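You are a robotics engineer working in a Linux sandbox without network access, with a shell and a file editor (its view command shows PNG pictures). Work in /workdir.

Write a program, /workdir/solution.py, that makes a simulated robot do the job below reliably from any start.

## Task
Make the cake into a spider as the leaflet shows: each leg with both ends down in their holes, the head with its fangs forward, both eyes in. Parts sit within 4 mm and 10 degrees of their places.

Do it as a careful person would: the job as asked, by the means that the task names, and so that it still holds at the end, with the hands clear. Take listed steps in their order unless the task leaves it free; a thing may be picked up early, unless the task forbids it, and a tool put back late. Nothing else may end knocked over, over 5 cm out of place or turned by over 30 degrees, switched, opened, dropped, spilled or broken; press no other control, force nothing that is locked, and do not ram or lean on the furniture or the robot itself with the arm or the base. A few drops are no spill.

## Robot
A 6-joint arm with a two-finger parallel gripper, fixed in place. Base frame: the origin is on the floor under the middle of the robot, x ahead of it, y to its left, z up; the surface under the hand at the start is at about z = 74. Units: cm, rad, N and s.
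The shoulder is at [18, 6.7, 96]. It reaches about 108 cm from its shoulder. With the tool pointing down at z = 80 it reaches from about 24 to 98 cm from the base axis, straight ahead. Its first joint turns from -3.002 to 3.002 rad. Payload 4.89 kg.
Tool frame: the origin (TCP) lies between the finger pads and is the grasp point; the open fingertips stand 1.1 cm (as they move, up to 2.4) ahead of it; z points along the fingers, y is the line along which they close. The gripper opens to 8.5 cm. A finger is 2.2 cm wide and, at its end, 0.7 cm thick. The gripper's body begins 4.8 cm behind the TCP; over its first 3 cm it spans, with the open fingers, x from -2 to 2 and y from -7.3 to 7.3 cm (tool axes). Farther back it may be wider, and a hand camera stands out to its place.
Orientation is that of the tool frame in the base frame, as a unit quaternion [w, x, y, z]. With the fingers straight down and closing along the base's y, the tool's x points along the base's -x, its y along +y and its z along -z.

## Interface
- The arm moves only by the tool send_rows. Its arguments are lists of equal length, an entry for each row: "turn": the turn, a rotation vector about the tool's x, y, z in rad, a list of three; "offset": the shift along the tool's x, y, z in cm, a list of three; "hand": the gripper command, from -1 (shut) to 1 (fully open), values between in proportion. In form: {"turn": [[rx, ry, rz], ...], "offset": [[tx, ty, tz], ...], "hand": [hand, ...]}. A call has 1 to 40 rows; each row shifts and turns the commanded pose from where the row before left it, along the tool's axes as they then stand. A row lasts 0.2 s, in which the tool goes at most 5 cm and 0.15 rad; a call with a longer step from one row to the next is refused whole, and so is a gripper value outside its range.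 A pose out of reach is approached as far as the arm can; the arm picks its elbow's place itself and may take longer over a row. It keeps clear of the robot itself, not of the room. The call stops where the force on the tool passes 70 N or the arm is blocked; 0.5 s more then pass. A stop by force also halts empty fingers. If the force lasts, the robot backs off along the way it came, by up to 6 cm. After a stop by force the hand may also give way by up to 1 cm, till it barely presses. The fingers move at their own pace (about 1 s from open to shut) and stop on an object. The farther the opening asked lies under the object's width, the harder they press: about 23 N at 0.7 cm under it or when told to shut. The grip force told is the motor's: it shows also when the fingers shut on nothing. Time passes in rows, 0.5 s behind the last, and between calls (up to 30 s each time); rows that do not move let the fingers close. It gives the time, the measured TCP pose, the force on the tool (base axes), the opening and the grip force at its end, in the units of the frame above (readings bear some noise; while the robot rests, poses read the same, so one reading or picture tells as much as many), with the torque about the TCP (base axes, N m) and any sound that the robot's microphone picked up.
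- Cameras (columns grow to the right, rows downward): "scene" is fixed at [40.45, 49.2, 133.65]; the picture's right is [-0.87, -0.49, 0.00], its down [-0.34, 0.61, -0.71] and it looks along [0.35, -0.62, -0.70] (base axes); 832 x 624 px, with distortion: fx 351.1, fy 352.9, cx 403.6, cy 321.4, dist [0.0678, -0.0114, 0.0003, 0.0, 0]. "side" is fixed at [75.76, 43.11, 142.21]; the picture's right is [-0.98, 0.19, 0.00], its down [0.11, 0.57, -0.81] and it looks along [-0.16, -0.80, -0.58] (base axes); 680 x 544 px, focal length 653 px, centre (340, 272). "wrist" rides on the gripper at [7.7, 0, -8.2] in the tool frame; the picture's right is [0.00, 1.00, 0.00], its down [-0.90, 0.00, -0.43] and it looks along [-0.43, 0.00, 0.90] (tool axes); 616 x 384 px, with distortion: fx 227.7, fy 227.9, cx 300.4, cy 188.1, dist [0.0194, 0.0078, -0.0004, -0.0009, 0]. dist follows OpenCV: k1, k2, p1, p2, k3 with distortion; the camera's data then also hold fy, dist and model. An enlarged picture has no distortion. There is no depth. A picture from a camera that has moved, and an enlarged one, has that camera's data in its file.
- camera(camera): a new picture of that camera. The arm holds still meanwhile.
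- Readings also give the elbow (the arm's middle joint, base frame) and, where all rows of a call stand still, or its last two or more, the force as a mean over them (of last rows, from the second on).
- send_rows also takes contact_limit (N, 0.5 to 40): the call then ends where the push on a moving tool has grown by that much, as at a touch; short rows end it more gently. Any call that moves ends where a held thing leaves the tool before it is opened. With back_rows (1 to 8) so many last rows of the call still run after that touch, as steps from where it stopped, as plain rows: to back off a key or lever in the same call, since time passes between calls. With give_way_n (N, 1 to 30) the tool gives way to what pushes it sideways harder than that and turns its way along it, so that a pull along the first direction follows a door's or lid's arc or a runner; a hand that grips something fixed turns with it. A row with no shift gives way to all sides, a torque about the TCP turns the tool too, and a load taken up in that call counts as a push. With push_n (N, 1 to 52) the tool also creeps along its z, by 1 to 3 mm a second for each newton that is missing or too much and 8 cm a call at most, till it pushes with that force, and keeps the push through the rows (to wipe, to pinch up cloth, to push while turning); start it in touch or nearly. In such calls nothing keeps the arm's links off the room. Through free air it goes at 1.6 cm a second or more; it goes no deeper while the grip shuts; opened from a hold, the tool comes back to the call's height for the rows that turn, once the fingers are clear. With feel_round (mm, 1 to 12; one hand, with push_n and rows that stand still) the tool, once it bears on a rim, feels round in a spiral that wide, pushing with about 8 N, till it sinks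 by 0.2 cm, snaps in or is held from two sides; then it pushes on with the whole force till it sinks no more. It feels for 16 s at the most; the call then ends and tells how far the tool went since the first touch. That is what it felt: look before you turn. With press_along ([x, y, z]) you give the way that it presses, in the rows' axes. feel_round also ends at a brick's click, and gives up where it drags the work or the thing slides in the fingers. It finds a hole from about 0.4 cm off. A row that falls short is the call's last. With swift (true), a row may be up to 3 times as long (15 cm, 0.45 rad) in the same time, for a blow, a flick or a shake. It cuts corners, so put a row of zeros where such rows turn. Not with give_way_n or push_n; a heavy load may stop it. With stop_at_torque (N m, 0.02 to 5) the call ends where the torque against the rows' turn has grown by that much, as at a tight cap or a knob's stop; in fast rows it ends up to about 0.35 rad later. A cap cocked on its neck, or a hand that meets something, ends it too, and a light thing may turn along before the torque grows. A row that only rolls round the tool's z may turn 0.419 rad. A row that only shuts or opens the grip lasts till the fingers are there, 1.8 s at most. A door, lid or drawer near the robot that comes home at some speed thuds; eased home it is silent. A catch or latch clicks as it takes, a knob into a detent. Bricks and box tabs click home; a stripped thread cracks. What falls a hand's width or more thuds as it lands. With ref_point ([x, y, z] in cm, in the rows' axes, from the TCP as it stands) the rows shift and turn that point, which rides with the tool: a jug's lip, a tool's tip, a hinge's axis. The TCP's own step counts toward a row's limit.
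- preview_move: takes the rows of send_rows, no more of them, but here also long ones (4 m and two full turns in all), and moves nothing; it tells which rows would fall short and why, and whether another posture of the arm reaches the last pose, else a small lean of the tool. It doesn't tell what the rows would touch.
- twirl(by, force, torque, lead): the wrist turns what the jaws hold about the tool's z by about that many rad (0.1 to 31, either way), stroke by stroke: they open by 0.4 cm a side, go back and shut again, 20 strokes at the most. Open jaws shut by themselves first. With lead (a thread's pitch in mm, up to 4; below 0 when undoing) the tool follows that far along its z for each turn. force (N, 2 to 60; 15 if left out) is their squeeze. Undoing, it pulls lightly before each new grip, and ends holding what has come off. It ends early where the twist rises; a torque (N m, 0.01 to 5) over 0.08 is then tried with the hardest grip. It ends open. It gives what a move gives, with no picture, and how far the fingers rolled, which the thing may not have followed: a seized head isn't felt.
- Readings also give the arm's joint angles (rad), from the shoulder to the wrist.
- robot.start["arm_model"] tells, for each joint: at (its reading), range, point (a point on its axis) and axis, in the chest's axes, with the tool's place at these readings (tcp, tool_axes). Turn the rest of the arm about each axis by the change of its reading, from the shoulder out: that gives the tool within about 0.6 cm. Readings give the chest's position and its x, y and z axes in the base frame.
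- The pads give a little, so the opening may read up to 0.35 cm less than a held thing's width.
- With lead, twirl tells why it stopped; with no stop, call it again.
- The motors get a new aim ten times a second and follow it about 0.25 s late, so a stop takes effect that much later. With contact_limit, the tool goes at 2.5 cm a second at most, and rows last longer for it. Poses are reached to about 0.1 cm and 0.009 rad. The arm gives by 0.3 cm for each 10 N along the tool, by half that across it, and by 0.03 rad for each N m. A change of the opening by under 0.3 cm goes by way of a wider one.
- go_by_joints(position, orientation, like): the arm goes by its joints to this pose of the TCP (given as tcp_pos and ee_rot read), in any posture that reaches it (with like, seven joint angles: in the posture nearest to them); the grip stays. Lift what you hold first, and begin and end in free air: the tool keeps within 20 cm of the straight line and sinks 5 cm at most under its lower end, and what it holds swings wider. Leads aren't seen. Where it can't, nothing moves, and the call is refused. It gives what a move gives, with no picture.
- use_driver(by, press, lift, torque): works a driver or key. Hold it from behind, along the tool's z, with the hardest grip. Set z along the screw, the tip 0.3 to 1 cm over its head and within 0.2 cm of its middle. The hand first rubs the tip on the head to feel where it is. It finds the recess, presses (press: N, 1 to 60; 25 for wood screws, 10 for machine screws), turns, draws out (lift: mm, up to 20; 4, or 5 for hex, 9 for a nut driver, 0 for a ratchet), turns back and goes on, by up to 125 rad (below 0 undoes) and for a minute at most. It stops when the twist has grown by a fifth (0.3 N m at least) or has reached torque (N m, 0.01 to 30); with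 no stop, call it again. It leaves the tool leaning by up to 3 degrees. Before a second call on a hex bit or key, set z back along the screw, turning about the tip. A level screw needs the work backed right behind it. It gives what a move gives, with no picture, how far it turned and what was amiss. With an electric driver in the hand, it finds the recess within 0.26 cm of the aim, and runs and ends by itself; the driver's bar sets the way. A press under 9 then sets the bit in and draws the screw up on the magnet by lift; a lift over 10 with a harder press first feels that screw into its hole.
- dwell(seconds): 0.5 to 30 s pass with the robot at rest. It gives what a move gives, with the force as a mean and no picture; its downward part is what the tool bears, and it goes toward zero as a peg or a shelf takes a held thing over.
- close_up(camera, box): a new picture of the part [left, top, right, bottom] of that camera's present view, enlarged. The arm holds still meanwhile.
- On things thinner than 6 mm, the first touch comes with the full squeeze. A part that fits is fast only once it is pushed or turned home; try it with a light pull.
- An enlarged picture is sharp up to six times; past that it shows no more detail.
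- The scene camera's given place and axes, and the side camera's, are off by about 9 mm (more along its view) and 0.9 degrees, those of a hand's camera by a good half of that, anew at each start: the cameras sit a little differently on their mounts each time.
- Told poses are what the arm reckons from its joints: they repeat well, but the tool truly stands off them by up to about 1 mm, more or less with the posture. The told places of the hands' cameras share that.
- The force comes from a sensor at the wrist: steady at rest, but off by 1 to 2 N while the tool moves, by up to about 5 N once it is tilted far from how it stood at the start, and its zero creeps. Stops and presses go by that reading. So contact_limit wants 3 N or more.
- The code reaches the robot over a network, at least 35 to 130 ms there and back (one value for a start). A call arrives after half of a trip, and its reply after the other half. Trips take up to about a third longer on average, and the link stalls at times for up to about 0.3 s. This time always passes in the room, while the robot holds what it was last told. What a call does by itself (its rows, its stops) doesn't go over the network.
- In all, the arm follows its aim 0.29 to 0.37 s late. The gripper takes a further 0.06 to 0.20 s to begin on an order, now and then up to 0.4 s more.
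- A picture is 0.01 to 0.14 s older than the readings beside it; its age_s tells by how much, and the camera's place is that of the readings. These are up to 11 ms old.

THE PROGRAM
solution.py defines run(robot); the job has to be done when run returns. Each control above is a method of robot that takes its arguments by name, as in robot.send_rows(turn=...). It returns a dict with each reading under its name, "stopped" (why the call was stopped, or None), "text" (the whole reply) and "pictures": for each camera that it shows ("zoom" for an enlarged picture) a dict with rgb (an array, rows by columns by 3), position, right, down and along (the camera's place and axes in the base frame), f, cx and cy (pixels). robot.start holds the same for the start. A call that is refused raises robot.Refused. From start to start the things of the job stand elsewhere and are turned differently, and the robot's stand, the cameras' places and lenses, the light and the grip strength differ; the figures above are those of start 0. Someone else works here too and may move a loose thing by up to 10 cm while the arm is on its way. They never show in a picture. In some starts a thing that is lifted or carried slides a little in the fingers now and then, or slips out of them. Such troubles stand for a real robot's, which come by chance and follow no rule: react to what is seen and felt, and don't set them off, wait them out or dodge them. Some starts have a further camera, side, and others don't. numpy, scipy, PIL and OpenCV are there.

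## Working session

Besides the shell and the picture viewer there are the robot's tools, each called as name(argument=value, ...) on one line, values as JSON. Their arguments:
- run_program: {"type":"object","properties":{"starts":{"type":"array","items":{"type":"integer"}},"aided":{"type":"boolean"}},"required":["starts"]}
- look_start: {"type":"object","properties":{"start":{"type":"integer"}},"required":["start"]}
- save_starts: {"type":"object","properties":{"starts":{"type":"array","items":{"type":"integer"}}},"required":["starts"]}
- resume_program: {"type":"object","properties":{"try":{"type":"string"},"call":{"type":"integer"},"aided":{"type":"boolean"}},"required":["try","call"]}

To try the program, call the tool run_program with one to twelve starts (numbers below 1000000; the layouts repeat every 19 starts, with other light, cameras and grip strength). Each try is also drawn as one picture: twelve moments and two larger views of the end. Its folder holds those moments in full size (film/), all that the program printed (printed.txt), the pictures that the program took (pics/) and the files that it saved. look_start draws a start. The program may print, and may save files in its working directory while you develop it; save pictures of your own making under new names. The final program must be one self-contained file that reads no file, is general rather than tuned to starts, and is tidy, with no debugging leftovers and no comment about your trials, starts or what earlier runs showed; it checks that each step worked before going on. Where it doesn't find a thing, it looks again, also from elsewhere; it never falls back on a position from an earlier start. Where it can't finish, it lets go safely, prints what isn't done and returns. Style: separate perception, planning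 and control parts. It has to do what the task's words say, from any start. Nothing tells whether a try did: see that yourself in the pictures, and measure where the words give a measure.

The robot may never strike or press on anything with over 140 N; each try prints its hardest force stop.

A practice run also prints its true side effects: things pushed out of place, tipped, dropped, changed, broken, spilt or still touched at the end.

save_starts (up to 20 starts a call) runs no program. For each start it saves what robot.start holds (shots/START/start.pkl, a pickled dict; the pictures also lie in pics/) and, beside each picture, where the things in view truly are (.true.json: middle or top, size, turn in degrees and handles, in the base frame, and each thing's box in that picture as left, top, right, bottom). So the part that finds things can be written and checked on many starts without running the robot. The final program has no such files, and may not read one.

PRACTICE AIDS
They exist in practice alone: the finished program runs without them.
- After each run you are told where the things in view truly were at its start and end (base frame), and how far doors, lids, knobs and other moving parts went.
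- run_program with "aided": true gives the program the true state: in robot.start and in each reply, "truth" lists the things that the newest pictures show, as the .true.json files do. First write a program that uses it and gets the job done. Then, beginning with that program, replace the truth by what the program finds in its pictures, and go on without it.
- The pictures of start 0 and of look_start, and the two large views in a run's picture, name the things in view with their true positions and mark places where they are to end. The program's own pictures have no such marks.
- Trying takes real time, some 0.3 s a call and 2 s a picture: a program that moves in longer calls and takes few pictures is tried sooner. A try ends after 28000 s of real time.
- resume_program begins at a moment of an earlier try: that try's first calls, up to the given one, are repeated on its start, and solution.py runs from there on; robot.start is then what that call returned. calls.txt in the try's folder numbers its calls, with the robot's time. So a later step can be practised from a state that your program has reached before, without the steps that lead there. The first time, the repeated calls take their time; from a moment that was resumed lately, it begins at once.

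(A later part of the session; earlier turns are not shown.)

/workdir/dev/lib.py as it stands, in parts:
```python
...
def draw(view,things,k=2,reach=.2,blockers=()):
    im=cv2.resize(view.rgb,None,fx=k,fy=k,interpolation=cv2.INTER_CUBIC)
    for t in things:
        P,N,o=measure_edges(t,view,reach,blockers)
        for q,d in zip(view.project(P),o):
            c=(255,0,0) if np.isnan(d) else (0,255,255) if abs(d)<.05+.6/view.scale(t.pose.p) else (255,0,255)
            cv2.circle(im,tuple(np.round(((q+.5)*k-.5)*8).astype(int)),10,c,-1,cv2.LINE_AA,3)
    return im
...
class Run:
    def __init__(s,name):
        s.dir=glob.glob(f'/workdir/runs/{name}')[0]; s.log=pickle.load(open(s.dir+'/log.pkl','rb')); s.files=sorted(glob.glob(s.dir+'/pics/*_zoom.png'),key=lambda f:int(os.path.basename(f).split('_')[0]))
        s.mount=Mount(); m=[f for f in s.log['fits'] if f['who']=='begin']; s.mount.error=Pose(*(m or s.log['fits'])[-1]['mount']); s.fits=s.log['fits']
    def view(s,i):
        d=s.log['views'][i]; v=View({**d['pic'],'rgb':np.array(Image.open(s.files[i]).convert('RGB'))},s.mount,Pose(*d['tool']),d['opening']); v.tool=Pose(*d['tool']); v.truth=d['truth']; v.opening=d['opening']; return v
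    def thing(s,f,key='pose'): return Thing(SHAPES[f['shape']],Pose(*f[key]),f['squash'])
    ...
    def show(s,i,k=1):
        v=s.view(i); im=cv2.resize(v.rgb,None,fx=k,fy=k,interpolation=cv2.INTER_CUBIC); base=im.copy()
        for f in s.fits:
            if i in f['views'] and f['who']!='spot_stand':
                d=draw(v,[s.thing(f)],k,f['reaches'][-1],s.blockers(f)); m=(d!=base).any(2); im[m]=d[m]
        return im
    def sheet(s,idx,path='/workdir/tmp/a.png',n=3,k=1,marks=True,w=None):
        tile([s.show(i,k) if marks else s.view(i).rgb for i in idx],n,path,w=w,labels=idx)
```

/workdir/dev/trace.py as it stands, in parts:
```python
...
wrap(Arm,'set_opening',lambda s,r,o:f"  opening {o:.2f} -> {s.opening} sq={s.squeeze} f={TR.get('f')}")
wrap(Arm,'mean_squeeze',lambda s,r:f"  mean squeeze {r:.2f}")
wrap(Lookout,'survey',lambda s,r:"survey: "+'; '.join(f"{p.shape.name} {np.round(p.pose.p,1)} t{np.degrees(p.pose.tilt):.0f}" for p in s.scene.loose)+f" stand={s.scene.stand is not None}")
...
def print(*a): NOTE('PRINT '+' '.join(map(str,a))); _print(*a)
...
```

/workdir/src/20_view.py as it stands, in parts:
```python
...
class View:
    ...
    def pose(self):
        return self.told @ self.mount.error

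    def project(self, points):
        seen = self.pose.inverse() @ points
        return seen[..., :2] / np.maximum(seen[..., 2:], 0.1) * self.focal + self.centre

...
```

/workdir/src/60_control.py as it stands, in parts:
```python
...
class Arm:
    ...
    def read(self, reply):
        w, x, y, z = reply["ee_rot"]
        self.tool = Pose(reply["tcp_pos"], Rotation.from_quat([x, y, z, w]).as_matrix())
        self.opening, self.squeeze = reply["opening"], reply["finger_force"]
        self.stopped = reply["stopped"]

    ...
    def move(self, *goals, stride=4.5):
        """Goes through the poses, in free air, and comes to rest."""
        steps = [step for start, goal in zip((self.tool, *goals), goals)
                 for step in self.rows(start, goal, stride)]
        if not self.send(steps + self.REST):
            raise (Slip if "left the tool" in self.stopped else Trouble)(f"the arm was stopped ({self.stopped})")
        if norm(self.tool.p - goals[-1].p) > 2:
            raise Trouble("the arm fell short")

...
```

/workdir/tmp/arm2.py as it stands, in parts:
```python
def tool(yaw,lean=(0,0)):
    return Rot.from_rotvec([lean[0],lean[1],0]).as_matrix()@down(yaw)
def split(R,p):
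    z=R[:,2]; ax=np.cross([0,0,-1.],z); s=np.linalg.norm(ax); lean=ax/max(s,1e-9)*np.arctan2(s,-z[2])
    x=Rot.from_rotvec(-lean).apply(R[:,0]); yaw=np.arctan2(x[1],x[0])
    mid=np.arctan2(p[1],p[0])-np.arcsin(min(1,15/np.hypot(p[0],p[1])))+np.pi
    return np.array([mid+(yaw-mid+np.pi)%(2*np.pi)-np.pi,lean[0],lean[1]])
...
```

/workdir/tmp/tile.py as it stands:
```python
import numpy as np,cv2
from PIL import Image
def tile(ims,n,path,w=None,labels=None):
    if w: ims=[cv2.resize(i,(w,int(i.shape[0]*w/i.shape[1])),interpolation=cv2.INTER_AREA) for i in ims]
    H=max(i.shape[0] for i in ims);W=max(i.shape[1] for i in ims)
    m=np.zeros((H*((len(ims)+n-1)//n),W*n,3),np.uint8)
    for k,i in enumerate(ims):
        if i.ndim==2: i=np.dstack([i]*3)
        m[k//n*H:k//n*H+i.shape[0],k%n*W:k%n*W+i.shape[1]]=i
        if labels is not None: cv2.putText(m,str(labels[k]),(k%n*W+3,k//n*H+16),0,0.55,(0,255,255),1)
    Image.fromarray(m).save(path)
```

run_program(starts=[1,2,5,9], aided=true)

```text
start 1: the program ran to its end; ended at 695 s after 371 calls; force stops 0; side effects: none; picture: runs/020_start1/film.png
truly, at the start (base frame, cm): long chocolate leg middle [88.4, -5.4, 80.2], turned 128.0 degrees; short chocolate leg middle [85.2, -9.0, 79.6], turned 128.0 degrees; long chocolate leg middle [80.9, -11.3, 80.2], turned 128.0 degrees; short chocolate leg middle [77.6, -14.9, 79.6], turned 128.0 degrees; long chocolate leg middle [49.8, -55.6, 80.2], turned 138.0 degrees; short chocolate leg middle [47.2, -59.7, 79.6], turned 138.0 degrees; long chocolate leg middle [43.4, -62.7, 80.2], turned 138.0 degrees; short chocolate leg middle [40.8, -66.8, 79.6], turned 138.0 degrees; chocolate spider head middle [24.7, -49.9, 75.9], turned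 23.0 degrees; sugar eye middle [33.2, -40.5, 75.5], turned -90.0 degrees; sugar eye middle [37.1, -75.8, 75.5], turned -53.0 degrees; cake board middle [61.0, -36.9, 78.4], turned -135.0 degrees; topper stand middle [33.3, -50.2, 75.1], turned -135.0 degrees
truly, at the end (base frame, cm): long chocolate leg middle [62.1, -27.4, 80.2], turned 77.0 degrees; short chocolate leg middle [65.4, -30.0, 79.6], turned 49.0 degrees; long chocolate leg middle [68.9, -37.1, 80.2], turned -7.0 degrees; short chocolate leg middle [67.6, -33.2, 79.6], turned 22.0 degrees; long chocolate leg middle [61.2, -44.8, 80.2], turned -82.0 degrees; short chocolate leg middle [57.2, -43.5, 79.6], turned -110.0 degrees; long chocolate leg middle [51.5, -38.0, 80.2], turned -167.0 degrees; short chocolate leg middle [54.1, -41.3, 79.6], turned -139.0 degrees; chocolate spider head middle [57.3, -33.1, 80.6], turned -134.0 degrees; sugar eye middle [56.4, -33.8, 82.8], turned -73.0 degrees; sugar eye middle [57.9, -32.1, 82.8], turned 53.0 degrees; cake board middle [61.0, -36.9, 78.4], turned -135.0 degrees; leaflet middle [77.2, -54.1, 87.3], turned -133.0 degrees; drying block middle [82.5, -9.5, 77.1], turned -142.0 degrees; drying block middle [44.6, -60.6, 77.1], turned -132.0 degrees; topper stand middle [33.3, -50.2, 75.1], turned -135.0 degrees
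head: no head where it was seen
head: no head to take
The spider is complete.

start 2: the program ran to its end; ended at 579 s after 312 calls; force stops 0; side effects: none; picture: runs/020_start2/film.png
truly, at the start (base frame, cm): long chocolate leg middle [84.8, 6.4, 80.2], turned 147.0 degrees; short chocolate leg middle [82.9, 1.9, 79.6], turned 147.0 degrees; long chocolate leg middle [79.6, -1.6, 80.2], turned 147.0 degrees; short chocolate leg middle [77.6, -6.1, 79.6], turned 147.0 degrees; long chocolate leg middle [46.0, -39.2, 80.2], turned 139.0 degrees; short chocolate leg middle [43.4, -43.3, 79.6], turned 139.0 degrees; long chocolate leg middle [39.7, -46.4, 80.2], turned 139.0 degrees; short chocolate leg middle [37.1, -50.6, 79.6], turned 139.0 degrees; chocolate spider head middle [37.2, -63.2, 75.9], turned 49.0 degrees; sugar eye middle [49.6, -50.5, 75.5], turned 143.0 degrees; sugar eye middle [26.7, -35.0, 75.5], turned 123.0 degrees; drying block middle [80.5, 0.6, 77.1], turned -123.0 degrees; cake board middle [61.0, -22.7, 78.4], turned -135.0 degrees; marker cap middle [88.9, 19.0, 74.5], turned 25.0 degrees
truly, at the end (base frame, cm): long chocolate leg middle [62.0, -13.3, 80.2], turned 77.0 degrees; short chocolate leg middle [65.4, -15.8, 79.6], turned 49.0 degrees; long chocolate leg middle [68.9, -23.0, 80.2], turned -7.0 degrees; short chocolate leg middle [67.6, -19.0, 79.6], turned 21.0 degrees; long chocolate leg middle [61.2, -30.6, 80.2], turned -84.0 degrees; short chocolate leg middle [57.2, -29.4, 79.6], turned -111.0 degrees; long chocolate leg middle [51.5, -23.9, 80.2], turned -168.0 degrees; short chocolate leg middle [54.1, -27.2, 79.6], turned -139.0 degrees; chocolate spider head middle [31.7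, -65.5, 76.4], turned 80.0 degrees; sugar eye middle [49.6, -50.5, 75.5], turned 143.0 degrees; sugar eye middle [26.7, -35.0, 75.5], turned 123.0 degrees; leaflet middle [80.1, -36.3, 87.3], turned -135.0 degrees; cake board middle [61.0, -22.7, 78.4], turned -135.0 degrees; drying block middle [80.5, 0.6, 77.1], turned -123.0 degrees
head: the fingers missed the head
head: no head where it was seen
head: no head where it was seen
Not done: head, left eye, right eye

start 5: the program ran to its end; ended at 1136 s after 672 calls; force stops 0; side effects: none; picture: runs/020_start5/film.png
truly, at the start (base frame, cm): long chocolate leg middle [78.2, -25.0, 80.2], turned 172.0 degrees; short chocolate leg middle [78.3, -29.9, 79.6], turned 172.0 degrees; long chocolate leg middle [76.8, -34.5, 80.2], turned 172.0 degrees; short chocolate leg middle [76.9, -39.4, 79.6], turned 172.0 degrees; long chocolate leg middle [42.9, -68.3, 80.2], turned 140.0 degrees; short chocolate leg middle [40.4, -72.5, 79.6], turned 140.0 degrees; long chocolate leg middle [36.7, -75.6, 80.2], turned 140.0 degrees; short chocolate leg middle [34.3, -79.8, 79.6], turned 140.0 degrees; chocolate spider head middle [16.9, -74.9, 75.9], turned -162.0 degrees; sugar eye middle [23.7, -87.5, 75.5], turned -117.0 degrees; sugar eye middle [35.5, -59.8, 75.5], turned -15.0 degrees; topper stand middle [26.2, -64.3, 75.1], turned -135.0 degrees
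truly, at the end (base frame, cm): long chocolate leg middle [55.0, -41.6, 80.2], turned 77.0 degrees; short chocolate leg middle [78.3, -29.9, 79.6], turned 172.0 degrees; long chocolate leg middle [61.8, -51.3, 80.2], turned -7.0 degrees; short chocolate leg middle [76.9, -39.4, 79.6], turned 172.0 degrees; long chocolate leg middle [54.1, -58.9, 80.2], turned -84.0 degrees; short chocolate leg middle [50.2, -57.7, 79.6], turned -111.0 degrees; long chocolate leg middle [44.5, -52.2, 80.2], turned -167.0 degrees; short chocolate leg middle [47.0, -55.4, 79.6], turned -139.0 degrees; chocolate spider head middle [50.2, -47.3, 80.6], turned -136.0 degrees; sugar eye middle [50.9, -46.3, 82.8], turned 9.0 degrees; sugar eye middle [49.3, -47.9, 82.8], turned -37.0 degrees; drying block middle [37.9, -73.5, 77.1], turned -130.0 degrees; leaflet middle [71.0, -68.1, 87.3], turned -135.0 degrees; cake board middle [53.9, -51.0, 78.4], turned -135.0 degrees; topper stand middle [26.2, -64.3, 75.1], turned -135.0 degrees
rear right short leg: the fingers missed the short leg
rear right short leg: the fingers missed the short leg
rear right short leg: the fingers missed the short leg
front right short leg: no short leg to take
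front right short leg: the fingers missed the short leg
front right short leg: the fingers missed the short leg
right eye: the fingers missed the eye
right eye: a part does not sit in its place
head: no head to take
head: no head to take
head: no head to take
Not done: rear right short leg, front right short leg, head, left eye, right eye

start 9: the program ran to its end; ended at 616 s after 342 calls; force stops 0; side effects: none; picture: runs/020_start9/film.png
truly, at the start (base frame, cm): long chocolate leg middle [84.2, 6.8, 80.2], turned 144.0 degrees; short chocolate leg middle [82.0, 2.5, 79.6], turned 144.0 degrees; long chocolate leg middle [78.6, -0.9, 80.2], turned 144.0 degrees; short chocolate leg middle [76.4, -5.3, 79.6], turned 144.0 degrees; long chocolate leg middle [43.7, -42.9, 80.2], turned 138.0 degrees; short chocolate leg middle [41.1, -47.0, 79.6], turned 138.0 degrees; long chocolate leg middle [37.3, -50.0, 80.2], turned 138.0 degrees; short chocolate leg middle [34.6, -54.1, 79.6], turned 138.0 degrees; chocolate spider head middle [50.2, -57.9, 75.9], turned -173.0 degrees; sugar eye middle [33.9, -28.8, 75.5], turned 126.0 degrees; sugar eye middle [40.9, -60.7, 75.5], turned 25.0 degrees; cake board middle [61.0, -22.7, 78.4], turned -135.0 degrees; topper stand middle [33.2, -36.0, 75.1], turned -135.0 degrees; drying block middle [38.5, -47.9, 77.1], turned -132.0 degrees; leaflet middle [76.5, -40.9, 87.3], turned -137.0 degrees
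truly, at the end (base frame, cm): long chocolate leg middle [62.1, -13.3, 80.2], turned 77.0 degrees; short chocolate leg middle [67.6, -19.0, 79.6], turned 21.0 degrees; long chocolate leg middle [68.9, -23.0, 80.2], turned -7.0 degrees; short chocolate leg middle [54.1, -27.2, 79.6], turned -139.0 degrees; long chocolate leg middle [61.2, -30.6, 80.2], turned -83.0 degrees; short chocolate leg middle [57.2, -29.4, 79.6], turned -111.0 degrees; long chocolate leg middle [51.5, -23.9, 80.2], turned -167.0 degrees; short chocolate leg middle [65.3, -15.8, 79.6], turned 49.0 degrees; chocolate spider head middle [57.3, -19.1, 80.6], turned -135.0 degrees; sugar eye middle [33.9, -28.8, 75.5], turned 126.0 degrees; sugar eye middle [40.9, -60.7, 75.5], turned 25.0 degrees; leaflet middle [76.5, -40.9, 87.3], turned -137.0 degrees; cake board middle [61.0, -22.7, 78.4], turned -135.0 degrees; drying block middle [79.6, 1.3, 77.1], turned -126.0 degrees
head: the head does not go in
head: no head to take
head: no head where it was seen
Not done: head, left eye, right eye
```

```bash
cd /workdir && cat > dev/brief.py <<'E'
"""condensed trace: python dev/brief.py 020_start2 [from-pattern]"""
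import sys,re,glob
for name in sys.argv[1:]:
  for d in sorted(glob.glob(f'/workdir/runs/{name}')):
    out=[];cur=''
    for l in open(d+'/trace.txt').read().split('\n'):
        nums=lambda s:[float(x) for x in re.findall(r'-?\d+\.?\d*',s)]
        if l.startswith('=='):
            m=re.match(r'== (.*) t=(\d+).*call=(\d+).*lean=(\d+)',l); out.append('%s t%s c%s L%s:'%(''.join(w[0] for w in m[1].split()).upper(),m[2],m[3],m[4]))
        elif l.startswith('  held'):
            m=re.match(r'  held .* v(\d+) q=(\S+) d=(\[.*?\]) r=(\[.*?\])',l); q=float(m[2]); dd=nums(m[3]); r=nums(m[4])
            big=max(map(abs,dd))>.15 or max(map(abs,r))>2.5
            out[-1]+=f" h{q*100:.0f}"+(f"(v{m[1]} {','.join('%.1f'%x for x in dd)} r{','.join('%.0f'%x for x in r)})" if big or q<.6 else '')
        elif l.startswith('  fit confirm') or l.startswith('  fit watch_place'):
            m=re.match(r'  fit (.).* v(\d+) q=(\S+) d=(\[.*?\])',l); q=float(m[3]); dd=nums(m[4])
            if q<.7 or max(map(abs,dd))>.15: out[-1]+=f" {m[1]}{q*100:.0f}(v{m[2]} {','.join('%.1f'%x for x in dd)})"
        elif l.startswith('  fit review'):
            m=re.match(r'  fit review (.*) v(\d+) q=(\S+) d=(\[.*?\]) r=(\[.*?\])',l); q=float(m[3]); dd=nums(m[4]); r=nums(m[5])
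            if q<.7 or max(map(abs,dd))>.2 or max(map(abs,r[:2]))>4: out.append(f"  review {m[1]} v{m[2]} q{q} {dd} {r}")
        elif 'mean squeeze' in l: out[-1]+=' F'+l.split()[-1]
        elif l.startswith('  STOP'): out[-1]+=' SLIP' if 'left the tool' in l else ' stop'
        elif l.startswith('  SOUND'): out[-1]+=' <'+l[8:50]+'>'
        elif l.startswith('survey'):
            its=l[8:].split('; '); out.append(f"  survey {sum('leg' in i and 't0' in i for i in its)} legs; "+'; '.join(re.sub(r'\s+',' ',i) for i in its if not('leg' in i and 't0' in i)))
        elif l.startswith(('PRINT','inspect','end','NOTE')): out.append('  '+l)
    print('#####',d.split('/')[-1]); print('\n'.join(out))
E
python dev/brief.py '020_start*'
```

```text
##### 020_start1
  survey 8 legs; head [ 74.4 -47.9 80.5] t6; eye [ 37. -75.9 76.1] t0; eye [ 33.1 -40.5 76.1] t0 stand=True
RLSL t46 c26 L26: F0.32 h94 h94 h99 h96 h94
FLSL t90 c50 L26: F0.98 h95 h86 h91 h96 h97
RRSL t129 c73 L26: F0.76 h96 h82 h91 h96 h90(v30 0.0,-0.0,0.1 r0,4,0)
FRSL t170 c96 L26: F0.54 h96 h78(v33 -0.0,-0.0,-0.0 r1,-8,0) h82(v34 0.0,0.0,0.1 r-0,14,-0) h92(v35 0.0,0.0,0.0 r-0,-5,-0) stop h90(v36 0.0,-0.0,0.2 r-0,1,-0)
RLLL t226 c125 L26: F0.38 h95 h86 h100 h100 h93(v45 -0.0,-0.0,0.2 r0,3,0)
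FLLL t268 c148 L26: F0.42 h93 h92 h94 h96 h90
RRLL t306 c171 L26: F0.68 h96 h85(v54 -0.0,-0.1,0.0 r0,12,-0) h97(v55 -0.0,-0.0,-0.0 r-0,-11,0) h95 h94
FRLL t346 c194 L26: F0.72 h97 h83(v60 0.0,-0.1,0.1 r0,5,-0) h95(v61 -0.0,-0.0,-0.1 r-0,-5,0) h97 h94
  PRINT head: no head where it was seen
  survey 0 legs; eye [ 37. -75.9 76.1] t0; eye [ 78. -17.6 79.9] t97 stand=True
  PRINT head: no head to take
  survey 0 legs; head [ 24.9 -50.2 75.8] t76; eye [ 37. -75.9 76.1] t0; eye [ 33.1 -40.6 76.1] t0 stand=True
  inspect: head [ 24.61 -49.9   76.66] t0
H t496 c267 L0: F0.90 h92 h84 h76 w62(v90 0.0,0.0,0.0) h70 w57(v91 -0.0,0.0,-0.0) SLIP h65(v92 -0.0,0.0,0.5 r2,-2,-0) h69 w67(v93 0.0,-0.0,-0.0) h69(v94 0.0,0.0,0.2 r1,-1,-0)
  review cake board v95 q0.68 [0.02, 0.02, 0.0] [0.0, 0.0, -0.1]
  review head v95 q0.64 [-0.03, -0.06, -0.0] [-1.3, 2.3, 1.1]
  inspect: eye [ 33.14 -40.53  76.08] t0
LE t582 c311 L0: F1.08 h82 h93 w63(v103 -0.0,-0.0,-0.0) h93(v104 -0.0,0.0,-0.0 r-2,3,0) w68(v104 -0.0,-0.0,-0.0) h87 w64(v105 -0.0,-0.0,-0.0) h93
  inspect: eye [ 37.01 -75.86  76.08] t0
RE t644 c342 L0: F0.46 h76 h93 w62(v112 0.0,0.0,0.0) h93 w61(v113 -0.0,-0.0,0.0) h91 w69(v114 0.0,0.0,-0.0) h91
  review head v116 q0.53 [-0.01, 0.05, 0.09] [1.4, 3.4, -1.2]
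  PRINT The spider is complete.
  end t=694.5 cpu=37
##### 020_start2
  survey 8 legs; head [ 37.1 -63.2 76.8] t0; eye [ 49.6 -50.6 76.2] t0; eye [ 26.7 -35. 76.2] t0 stand=True
RLSL t46 c26 L26: F0.44 h92 h87(v15 0.0,0.0,0.1 r0,3,-0) h97(v16 0.0,-0.0,-0.0 r0,-3,-0) h95 h91(v18 -0.0,0.0,0.2 r0,-0,-0)
FLSL t92 c50 L26: F0.94 h92 h91 h91 h95 h94
RRSL t131 c73 L26: F0.74 h94 h90 h91 h95 h90(v30 0.0,-0.0,0.0 r-0,4,-0)
FRSL t172 c96 L26: F0.72 h91 h89 h90 h93 h90(v36 0.0,0.0,0.1 r0,4,-0)
RLLL t230 c125 L26: F0.56 h89 h81 h94 h95 h94(v45 0.0,0.0,0.1 r-0,4,-0)
FLLL t272 c148 L26: F0.36 h87 h85 h91 h94 h93
RRLL t312 c171 L26: F0.90 h92 h85(v54 -0.0,0.1,0.0 r0,6,-0) h93(v55 0.0,-0.0,0.0 r-1,-12,-0) h94(v56 -0.0,0.0,-0.1 r0,5,0) h92
FRLL t353 c194 L26: F0.76 h91 h82 h93 h92 h93
  inspect: head [ 37.14 -63.21  76.77] t0
H t429 c230 L0: F0.04 F0.02 F0.02 F0.04
  PRINT head: the fingers missed the head
  survey 0 legs; head [ 32.6 -65.1 77. ] t59; eye [ 49.6 -50.6 76.2] t0; eye [ 26.7 -35. 76.2] t0 stand=True
  PRINT head: no head where it was seen
  survey 0 legs; head [ 77.6 -30. 80.5] t3; eye [ 49.6 -50.6 76.2] t0; eye [ 26.7 -35. 76.2] t0 stand=True
  PRINT head: no head where it was seen
  PRINT Not done: head, left eye, right eye
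  end t=578.6 cpu=30
##### 020_start5
  survey 8 legs; head [ 17. -74.9 76.6] t8; eye [ 35.5 -59.8 76.1] t0; eye [ 23.7 -87.5 76.1] t0 stand=True
RLSL t46 c26 L26: F0.66 h86 h79 h91 h92 h90(v18 -0.0,-0.0,0.1 r-0,4,-0)
FLSL t92 c50 L26: F0.36 h89 h85 h94 h96 h91
RRSL t132 c73 L26: SLIP F0.00 F0.06 F0.10 F0.02
  PRINT rear right short leg: the fingers missed the short leg
  survey 6 legs; head [ 17. -74.9 76.7] t8; eye [ 35.5 -59.8 76.1] t0; eye [ 23.7 -87.5 76.1] t0 stand=True
RRSL t199 c124 L26: c69(v33 0.1,-0.0,-0.0) F0.04 F0.08 F0.04 F0.04
  PRINT rear right short leg: the fingers missed the short leg
  survey 6 legs; head [ 16.9 -75. 76.7] t0; eye [ 35.5 -59.8 76.1] t0; eye [ 23.7 -87.5 76.1] t0 stand=True
RRSL t274 c176 L26: c65(v41 0.0,-0.0,-0.0) F0.06 F0.08 F0.08 F0.04
  PRINT rear right short leg: the fingers missed the short leg
  survey 3 legs; head [ 16.9 -74.9 76.7] t0; eye [ 35.5 -59.8 76.1] t0; eye [ 23.7 -87.5 76.1] t0 stand=True
  PRINT front right short leg: no short leg to take
  survey 6 legs; head [ 16.7 -75.1 76.4] t71; eye [ 35.5 -59.8 76.1] t0; eye [ 23.7 -87.5 76.1] t0 stand=True
FRSL t377 c243 L26: F0.08 F0.08 F0.04 F0.06
  PRINT front right short leg: the fingers missed the short leg
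  survey 4 legs; head [ 16.9 -74.9 76.7] t0; eye [ 35.5 -59.8 76.1] t0; eye [ 23.7 -87.5 76.1] t0 stand=True
FRSL t451 c295 L26: c58(v64 -0.0,-0.1,-0.0) F0.08 F0.06 F0.06 F0.08
  PRINT front right short leg: the fingers missed the short leg
  survey 4 legs; short leg [ 77.9 -29.8 83.5] t15; head [ 16.9 -74.9 76.7] t6; eye [ 35.5 -59.8 76.1] t0; eye [ 23.7 -87.5 76.1] t0 stand=True
RLLL t524 c347 L17: F0.90 h95 h86 h100 h91 h97(v77 -0.0,-0.0,0.4 r0,3,-0)
FLLL t569 c371 L26: F0.62 h85 h85 h96 h95 h94(v83 0.0,0.0,0.2 r-0,5,0)
RRLL t609 c394 L26: F0.56 h95 h75(v86 0.0,0.1,0.1 r-1,22,0) h96(v87 -0.1,-0.0,-0.2 r1,-10,0) h95 h98(v89 0.0,-0.0,0.0 r-1,5,-0)
FRLL t653 c418 L26: F0.38 h96 h76(v92 -0.0,0.1,0.0 r-1,9,0) h93(v93 0.1,0.0,0.0 r1,-9,0) h97 h90(v95 -0.0,-0.1,0.2 r-0,3,0)
  inspect: head [ 16.91 -74.92  76.67] t0
H t732 c454 L0: F1.42 h92 h86 h75 h79 h70
  review head v108 q0.59 [-0.04, -0.02, 0.01] [-1.3, 2.2, -0.8]
  inspect: eye [ 35.48 -59.81  76.09] t0
LE t806 c491 L0: F0.90 h86 h89 w52(v116 -0.0,0.0,-0.0) h91 w62(v117 -0.0,-0.0,-0.0) h86 w66(v118 0.0,-0.0,-0.0) stop h91
  inspect: eye [ 23.69 -87.44  76.09] t0
RE t867 c522 L23: F0.06 F0.08 F0.06 F0.06
  PRINT right eye: the fingers missed the eye
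  survey 2 legs; eye [ 23.7 -87.5 76.1] t0 stand=True
  inspect: eye [ 23.65 -87.46  76.09] t0
RE t968 c580 L23: F0.40 h64(v135 0.1,-0.0,0.2 r3,2,-0) h59(v136 -0.1,-0.1,-0.0 r1,1,0) w62(v136 0.0,-0.0,0.0) h71 h80 h73(v139 -0.0,-0.0,-0.1 r-18,-10,-0) h62(v140 -0.0,0.0,1.3 r-1,-0,-0) w40(v140 0.0,-0.0,0.0) h66(v141 0.0,0.0,-0.4 r-4,-2,-0) w62(v141 0.1,-0.1,0.0) h68(v142 -0.0,0.0,0.4 r-4,-2,-0) w67(v142 0.0,0.0,0.0) stop stop h63(v143 -0.0,0.0,0.7 r-0,-1,-0) h63(v144 0.0,0.0,-1.4 r9,5,0) stop h70(v145 -0.0,-0.0,-0.6 r-1,-0,-0)
  review head v146 q0.47 [-0.05, -0.06, 0.07] [-1.3, 4.1, 0.8]
  PRINT right eye: a part does not sit in its place
  survey 0 legs; eye [ 50.9 -46.3 83.4] t2; eye [ 49.2 -47.9 83.4] t3 stand=True
  PRINT head: no head to take
  survey 2 legs; eye [ 50.4 -47.1 81.4] t150; eye [ 55. -70.4 75.1] t112 stand=True
  PRINT head: no head to take
  survey 1 legs; eye [ 54.7 -70.6 75.3] t83; eye [ 50.9 -46.3 83.4] t170 stand=True
  PRINT head: no head to take
  PRINT Not done: rear right short leg, front right short leg, head, left eye, right eye
  end t=1136.1 cpu=90
##### 020_start9
  survey 8 legs; head [ 50.3 -57.9 77. ] t179; eye [ 41. -60.7 76.1] t0; eye [ 33.9 -28.8 76.1] t0 stand=True
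RLSL t45 c26 L26: F1.00 h92 h87(v15 0.0,0.1,0.1 r-0,12,0) h93(v16 -0.0,0.0,-0.1 r-0,-12,-0) h95 h95
FLSL t91 c50 L26: F0.72 h95 h90 h92 h96 h95
RRSL t129 c73 L26: F0.28 h96 h87 h95 h99 h90(v30 -0.0,0.0,0.1 r-0,4,-0)
FRSL t169 c96 L26: F0.22 F0.92 h95 h89 h90(v34 0.0,0.0,0.1 r-0,5,0) h90 h91(v36 -0.0,-0.0,0.1 r0,4,-0)
RLLL t235 c133 L26: F0.78 h87(v41 0.0,-0.0,0.0 r0,4,-0) h88(v42 -0.0,0.1,-0.0 r0,3,-0) h93(v43 -0.1,0.0,-0.0 r1,-12,-1) h93(v44 -0.0,0.0,0.0 r-0,5,-0) h92(v45 0.0,0.0,0.2 r-0,7,0) h94(v46 0.0,-0.0,0.1 r1,-6,-1) h93
FLLL t288 c162 L26: F0.70 h89 h87(v50 0.0,0.1,0.1 r0,6,-0) h92(v51 0.0,-0.0,-0.0 r-0,-12,1) h92(v52 -0.0,0.0,-0.0 r-0,6,0) h93(v53 -0.0,0.0,0.2 r0,3,-0)
RRLL t328 c185 L26: F0.66 h92 h88(v56 0.0,0.1,0.0 r0,13,0) h98(v57 0.1,0.0,-0.0 r-0,-9,-0) h99 h91
FRLL t368 c208 L26: F0.34 h93 h85(v62 0.0,-0.0,0.1 r-0,7,0) h95(v63 0.0,0.0,-0.0 r1,-11,-1) h92(v64 -0.0,0.0,-0.0 r-0,3,-0) h89(v65 0.0,-0.0,0.2 r0,3,-0)
  inspect: head [ 50.26 -57.93  76.7 ] t0
H t443 c244 L0: F1.14 h93 h87 h79 h74 SLIP h73(v77 -0.0,-0.1,1.1 r-8,8,-0) h76(v78 -0.0,0.0,-0.7 r8,-8,0) h60(v79 0.0,-0.0,0.8 r2,-2,-1) h67 stop h64 h70 stop h68 h65 stop h63(v85 -0.0,0.0,0.9 r3,-3,-0) h66 stop h69 h67 stop h77(v89 0.0,0.0,0.9 r-15,14,-0)
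  PRINT head: the head does not go in
  survey 0 legs; eye [ 40.9 -60.6 76.1] t0; eye [ 33.9 -28.8 76.1] t0 stand=True
  PRINT head: no head to take
  survey 0 legs; head [ 74.6 -34.7 80.2] t56; eye [ 40.9 -60.7 76.1] t0; eye [ 33.9 -28.8 76.1] t0 stand=True
  PRINT head: no head where it was seen
  PRINT Not done: head, left eye, right eye
  end t=615.5 cpu=45
```

```bash
cd /workdir && grep -A16 "== rear right short leg t=13" runs/020_start5/trace.txt | cut -c1-170; grep -A20 "== head t=42" runs/020_start2/trace.txt | cut -c1-170; python - <<'E'
exec(open('dev/lib.py').read())
r=Run('020_start5'); r2=Run('020_start2')
iv=[i for i,v in enumerate(r2.log['views']) if v['who']=='confirm'][-1]; print(iv)
for i in (iv-1,iv,iv+1,iv+5): print(i,[(t['centre'],t['yaw']) for t in r2.log['views'][i]['truth'] if 'head' in t['name']])
for i in (25,33,41,56,64): print(i,[(t['centre'],t['size']) for t in r.log['views'][i]['truth'] if 'short' in t['name']])
tile([r.show(25),r.show(33),r.show(64),r2.show(iv),r2.show(iv+9),r2.show(iv+10)],3,'tmp/a.png')
E
```

```text
== rear right short leg t=132.4 call=73 from [ 76.4 -39.3  83.7] lean=26 clear=0.20 drop=0.0
  opening 2.66 -> 2.72 sq=0.1 f=[0.6, 1.0, -0.5]
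  fit confirm short leg v25 q=0.99 d=[-0.04  0.02  0.  ] r=[0.4 0.  1.7]
  creep(0.5, 4) left=[-0.02 -0.   -0.07] rot=0.3 f=[0.2, 1.2, 0.2] sq=0.0
  creep(0.3, 4) left=[ 0.08 -0.    0.06] rot=0.3 f=[0.0, 1.0, 0.2] sq=0.0
  STOP call 78 stopped in row 2: the held thing left the tool; the commanded pose is now the measured one f=[0.6, 0.4, 0.4] sq=0.1
  opening 1.57 -> 1.6 sq=0.1 f=[0.6, 0.4, 0.4]
  mean squeeze 0.00
  opening 2.21 -> 2.21 sq=0.0 f=[0.2, 0.7, 0.8]
  opening 2.36 -> 2.41 sq=0.1 f=[0.5, 0.6, 0.6]
  opening 1.57 -> 1.6 sq=0.1 f=[0.5, 0.4, 0.8]
  mean squeeze 0.06
  opening 2.21 -> 2.21 sq=0.0 f=[0.5, 0.5, 0.8]
  opening 2.36 -> 2.41 sq=0.0 f=[0.8, 0.9, 0.6]
  opening 1.57 -> 1.6 sq=0.0 f=[0.5, 0.8, 0.8]
  mean squeeze 0.10
  opening 2.21 -> 2.21 sq=0.1 f=[0.5, 0.4, 0.7]
== head t=429.4 call=230 from [ 37.1 -63.2  76.8] lean=0 clear=0.45 drop=0.0
  opening 5.94 -> 5.96 sq=0.0 f=[0.3, 0.1, 0.1]
  fit confirm head v70 q=0.91 d=[-0.    0.01  0.01] r=[ 0.1 -0.  -0. ]
  creep(0.5, 4) left=[-0.01 -0.01 -0.03] rot=0.2 f=[0.7, -0.2, -0.2] sq=0.1
  creep(0.3, 4) left=[ 0.   -0.05  0.02] rot=0.3 f=[0.9, 0.1, -0.2] sq=0.1
  opening 4.66 -> 4.68 sq=0.0 f=[1.2, 0.0, 0.1]
  mean squeeze 0.04
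  opening 5.49 -> 5.47 sq=0.1 f=[1.0, 0.4, 0.3]
  opening 5.64 -> 5.68 sq=0.2 f=[1.0, 0.2, 0.1]
  opening 4.66 -> 4.68 sq=0.1 f=[0.8, 0.4, 0.2]
  mean squeeze 0.02
  opening 5.49 -> 5.47 sq=0.1 f=[0.6, 0.5, 0.2]
  opening 5.64 -> 5.68 sq=0.0 f=[0.8, 0.5, 0.2]
  opening 4.66 -> 4.68 sq=0.0 f=[0.8, 0.4, 0.1]
  mean squeeze 0.02
  opening 5.49 -> 5.47 sq=0.0 f=[0.2, 0.5, 0.2]
  opening 5.64 -> 5.68 sq=0.1 f=[0.5, 0.2, 0.1]
  opening 4.66 -> 4.68 sq=0.1 f=[0.4, 0.4, 0.3]
  mean squeeze 0.04
  opening 5.49 -> 5.47 sq=0.0 f=[0.4, 0.4, 0.3]
  opening 5.64 -> 5.6 sq=0.0 f=[0.2, 0.5, -0.1]
70
69 [([37.2, -63.2, 75.9], 49.0)]
70 [([37.2, -63.2, 75.9], 49.0)]
71 [([31.7, -65.5, 76.4], 80.0)]
75 [([31.7, -65.5, 76.4], 80.0)]
25 [([78.3, -29.9, 79.6], [7.1, 1.7, 9.6]), ([76.9, -39.4, 79.6], [7.1, 1.7, 9.6]), ([50.2, -57.7, 79.6], [7.1, 1.7, 9.6]), ([47.0, -55.4, 79.6], [7.1, 1.7, 9.6])]
33 [([78.3, -29.9, 79.6], [7.1, 1.7, 9.6]), ([76.9, -39.4, 79.6], [7.1, 1.7, 9.6]), ([50.2, -57.7, 79.6], [7.1, 1.7, 9.6]), ([47.0, -55.4, 79.6], [7.1, 1.7, 9.6])]
41 [([78.3, -29.9, 79.6], [7.1, 1.7, 9.6]), ([76.9, -39.4, 79.6], [7.1, 1.7, 9.6]), ([50.2, -57.7, 79.6], [7.1, 1.7, 9.6]), ([47.0, -55.4, 79.6], [7.1, 1.7, 9.6])]
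56 [([78.3, -29.9, 79.6], [7.1, 1.7, 9.6]), ([76.9, -39.4, 79.6], [7.1, 1.7, 9.6]), ([50.2, -57.7, 79.6], [7.1, 1.7, 9.6]), ([47.0, -55.4, 79.6], [7.1, 1.7, 9.6])]
64 [([78.3, -29.9, 79.6], [7.1, 1.7, 9.6]), ([76.9, -39.4, 79.6], [7.1, 1.7, 9.6]), ([50.2, -57.7, 79.6], [7.1, 1.7, 9.6]), ([47.0, -55.4, 79.6], [7.1, 1.7, 9.6])]
```

View /workdir/tmp/a.png

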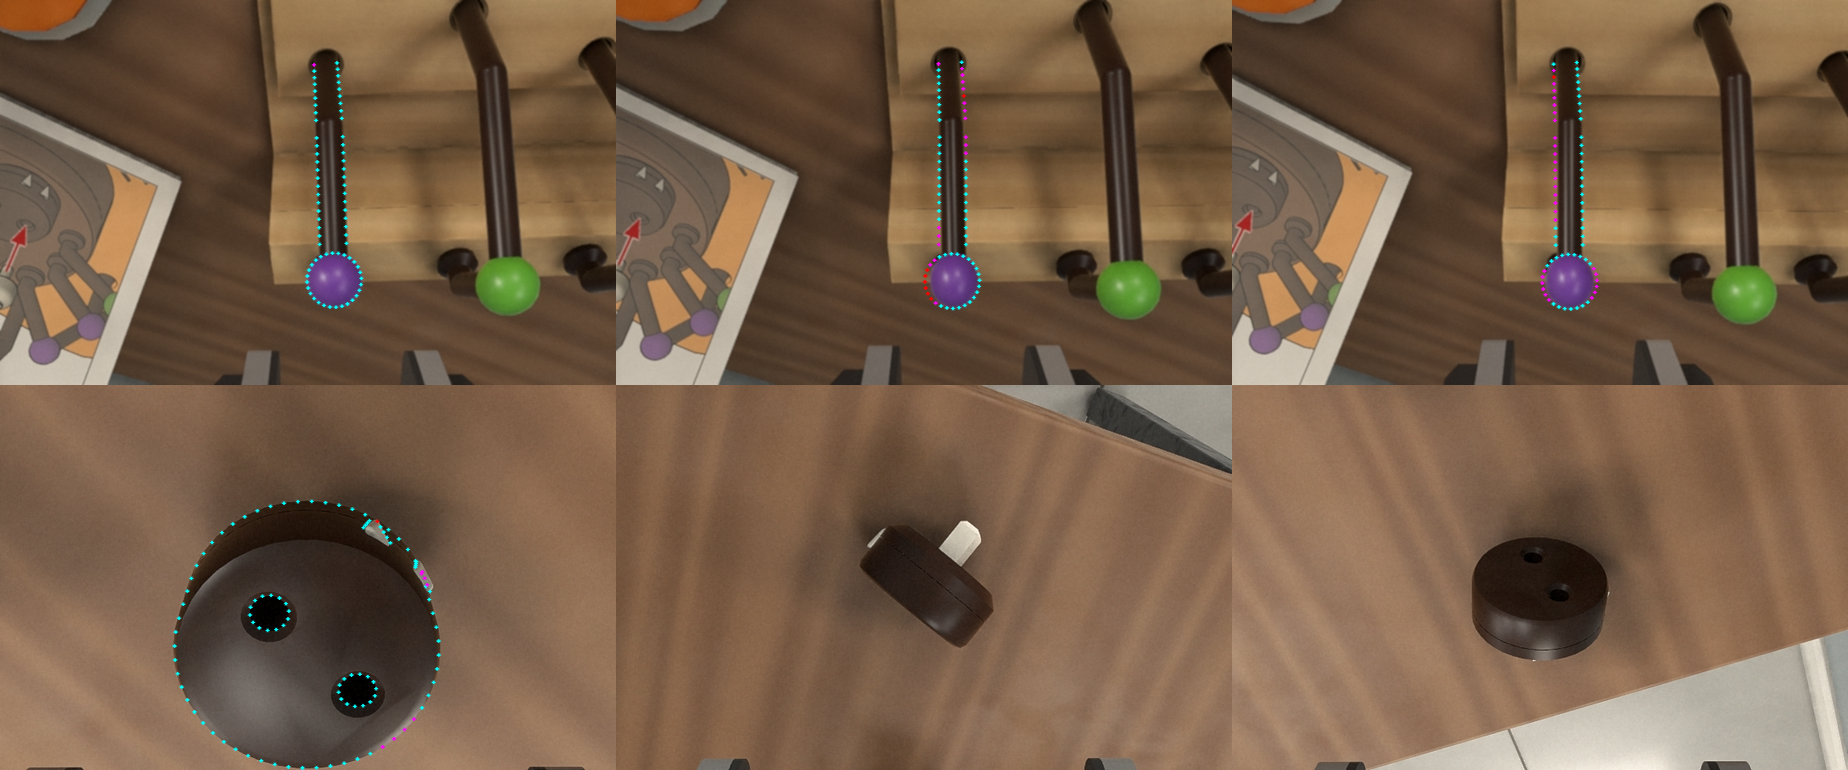

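```bash
cd /workdir && python - <<'E'
exec(open('dev/lib.py').read())
r=Run('020_start9')
for i in range(41,48): print(i,[(t['centre'],t['size'],t['yaw']) for t in r.log['views'][i]['truth'] if 'long' in t['name'] and t['centre'][2]!=80.2])
r.sheet([41,42,43,44,45,46],n=3)
E
```

```text
41 [([43.7, -42.9, 82.6], [8.7, 1.7, 10.7], 138.0)]
42 [([61.3, -30.8, 92.8], [8.7, 1.7, 10.7], -83.0)]
43 [([61.3, -31.2, 85.2], [8.7, 1.7, 10.7], -83.0)]
44 [([61.1, -30.4, 83.3], [8.7, 1.7, 10.7], -82.0)]
45 [([61.2, -30.8, 80.4], [8.7, 1.7, 10.7], -84.0)]
46 [([61.4, -31.4, 83.3], [8.7, 1.7, 10.7], -83.0)]
47 []
```

View /workdir/tmp/a.png

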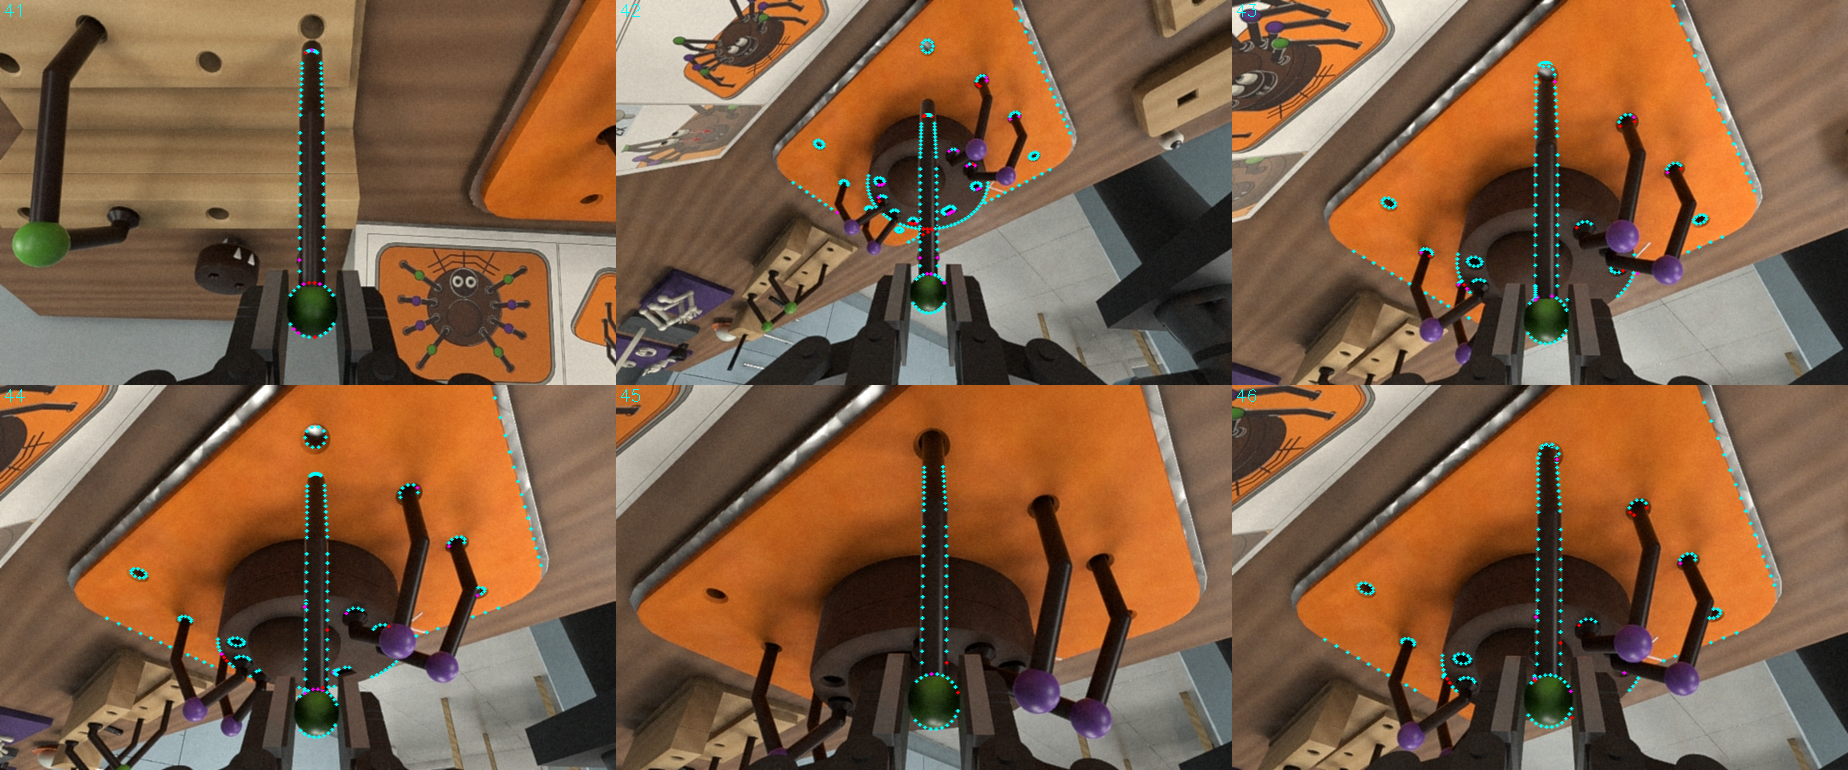

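```bash
cd /workdir && python - <<'E'
exec(open('dev/lib.py').read())
r=Run('020_start9'); ims=[]
for i in (41,44,14,17,49,52):
    v=r.view(i); f=[f for f in r.fits if f['who']=='fit_in_hand' and f['views']==[i]][0]; t=r.thing(f); c=v.project(t.pose@t.shape.foot).astype(int)
    im=draw(v,[t],5,.12); ims.append(cv2.resize(im[max(c[1]-35,0)*5:(c[1]+35)*5,(c[0]-30)*5:(c[0]+30)*5],(300,350)))
tile(ims,6,'tmp/b.png')
for i in list(range(73,90))+[90,95]: print(i,[(t['centre'],t['size'],t['yaw']) for t in r.log['views'][i]['truth'] if 'head' in t['name']],np.round(r.view(i).tool.p,2))
r.sheet([73,76,77,78,80,81],n=3)
E
grep -A32 "== head" runs/020_start9/trace.txt | tail -22 | cut -c1-150
```

```text
73 [([50.3, -57.9, 78.3], [5.0, 5.0, 3.8], -173.0)] [ 50.33 -57.98  80.7 ]
74 [([57.4, -19.1, 89.5], [5.0, 5.0, 3.8], -135.0)] [ 57.48 -19.15  91.89]
75 [([57.3, -19.0, 85.7], [5.0, 5.0, 3.8], -134.0)] [ 57.42 -18.98  88.01]
76 [([57.1, -19.1, 83.7], [5.0, 5.0, 3.8], -134.0)] [ 57.22 -19.1   86.07]
77 [([57.1, -19.0, 81.9], [5.0, 5.0, 3.8], -135.0)] [ 57.11 -19.03  83.79]
78 [([56.9, -19.0, 83.2], [5.0, 5.0, 3.8], -133.0)] [ 57.29 -19.03  85.09]
79 [([57.3, -19.1, 81.2], [5.0, 5.0, 3.8], -136.0)] [ 57.07 -19.11  82.59]
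80 [([57.2, -19.1, 83.6], [5.0, 5.0, 3.8], -135.0)] [ 56.99 -19.07  84.97]
81 [([57.2, -19.2, 81.1], [5.0, 5.0, 3.8], -134.0)] [ 57.05 -19.19  82.35]
82 [([57.2, -19.0, 83.6], [5.0, 5.0, 3.8], -135.0)] [ 57.   -19.    84.84]
83 [([57.3, -18.9, 81.0], [5.0, 5.0, 3.8], -134.0)] [ 57.06 -18.92  82.33]
84 [([57.2, -19.0, 83.5], [5.0, 5.0, 3.8], -134.0)] [ 56.96 -19.04  84.97]
85 [([57.3, -19.1, 81.6], [5.0, 5.0, 3.8], -135.0)] [ 56.76 -19.07  82.3 ]
86 [([57.5, -19.0, 83.4], [5.0, 5.0, 3.8], -135.0)] [ 57.   -19.    84.08]
87 [([57.6, -19.0, 81.9], [5.0, 5.0, 3.8], -135.0)] [ 57.15 -19.04  82.38]
88 [([57.4, -19.0, 83.5], [5.0, 5.0, 3.8], -135.0)] [ 56.96 -18.99  83.99]
89 [([57.3, -18.8, 81.9], [5.0, 5.0, 3.8], -135.0)] [ 56.88 -18.82  82.39]
90 [([57.3, -19.1, 80.6], [5.0, 5.0, 3.8], -135.0)] [ 84.21   2.92 102.95]
95 [([57.3, -19.1, 80.6], [5.0, 5.0, 3.8], -135.0)] [ 40.48 -66.23 102.93]
  fit watch_place cake board v75 q=0.79 d=[ 0.02  0.02 -0.  ] r=[-0.   0.  -0.1]
  held head v76 q=0.74 d=[-0.03 -0.01 -0.04] r=[-0.2  0.4 -0.1] z=84.38
  fit watch_place cake board v76 q=0.86 d=[-0.    0.04 -0.  ] r=[-0.   0.  -0.1]
  creep(0.3, 4.0) left=[ 0.02 -0.02  0.01] rot=0.1 f=[0.0, 0.5, 0.2] sq=1.2
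  STOP call 265 stopped in row 7: the held thing left the tool; the commanded pose is now the measured one f=[-0.1, -0.6, 0.5] sq=0.5
  creep(0.2, 4.0) left=[-0.1   0.03  0.8 ] rot=0.1 f=[-0.1, -0.6, 0.5] sq=0.5
  held head v77 q=0.73 d=[-0.02 -0.05  1.07] r=[-8.   7.9 -0.5] z=83.16
  held head v78 q=0.76 d=[-0.01  0.02 -0.65] r=[ 8.3 -7.8  0.1] z=83.80
  fit watch_place cake board v78 q=0.73 d=[-0.01 -0.03 -0.  ] r=[-0.  0. -0.]
  creep(0.3, 4.0) left=[ 0.   -0.01 -0.01] rot=0.4 f=[0.6, 0.3, 1.0] sq=1.0
  creep(0.2, 4.0) left=[ 0.01 -0.06  0.03] rot=0.2 f=[0.1, 0.2, 1.3] sq=1.2
  held head v79 q=0.60 d=[ 0.02 -0.    0.8 ] r=[ 2.  -1.8 -0.7] z=82.13
  held head v80 q=0.67 d=[-0.02  0.01 -0.05] r=[ 0.2 -0.3 -0. ] z=84.46
  fit watch_place cake board v80 q=0.82 d=[ 0.03 -0.   -0.  ] r=[-0.  0. -0.]
  creep(0.3, 4.0) left=[-0.    0.   -0.04] rot=0.3 f=[-0.1, -0.8, 0.8] sq=1.1
  STOP call 277 stopped in row 9: the force on the tool changed by as much as was asked; the commanded pos f=[0.6, -0.3, 1.4] sq=1.5
  creep(0.2, 4.0) left=[ 0.02 -0.02  0.56] rot=0.3 f=[0.6, -0.3, 1.4] sq=1.5
  held head v81 q=0.64 d=[-0.   -0.01  0.04] r=[-0.7 -0.3  0.2] z=81.89
  held head v82 q=0.70 d=[-0.02 -0.    0.  ] r=[-0.2 -0.2 -0.1] z=84.38
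  fit watch_place cake board v82 q=0.81 d=[ 0.01 -0.01 -0.  ] r=[-0.  0. -0.]
  creep(0.3, 4.0) left=[-0.01 -0.02  0.03] rot=0.4 f=[0.3, -0.2, 0.6] sq=1.3
  STOP call 283 stopped in row 9: the force on the tool changed by as much as was asked; the commanded pos f=[0.6, 0.0, 1.0] sq=1.1
```

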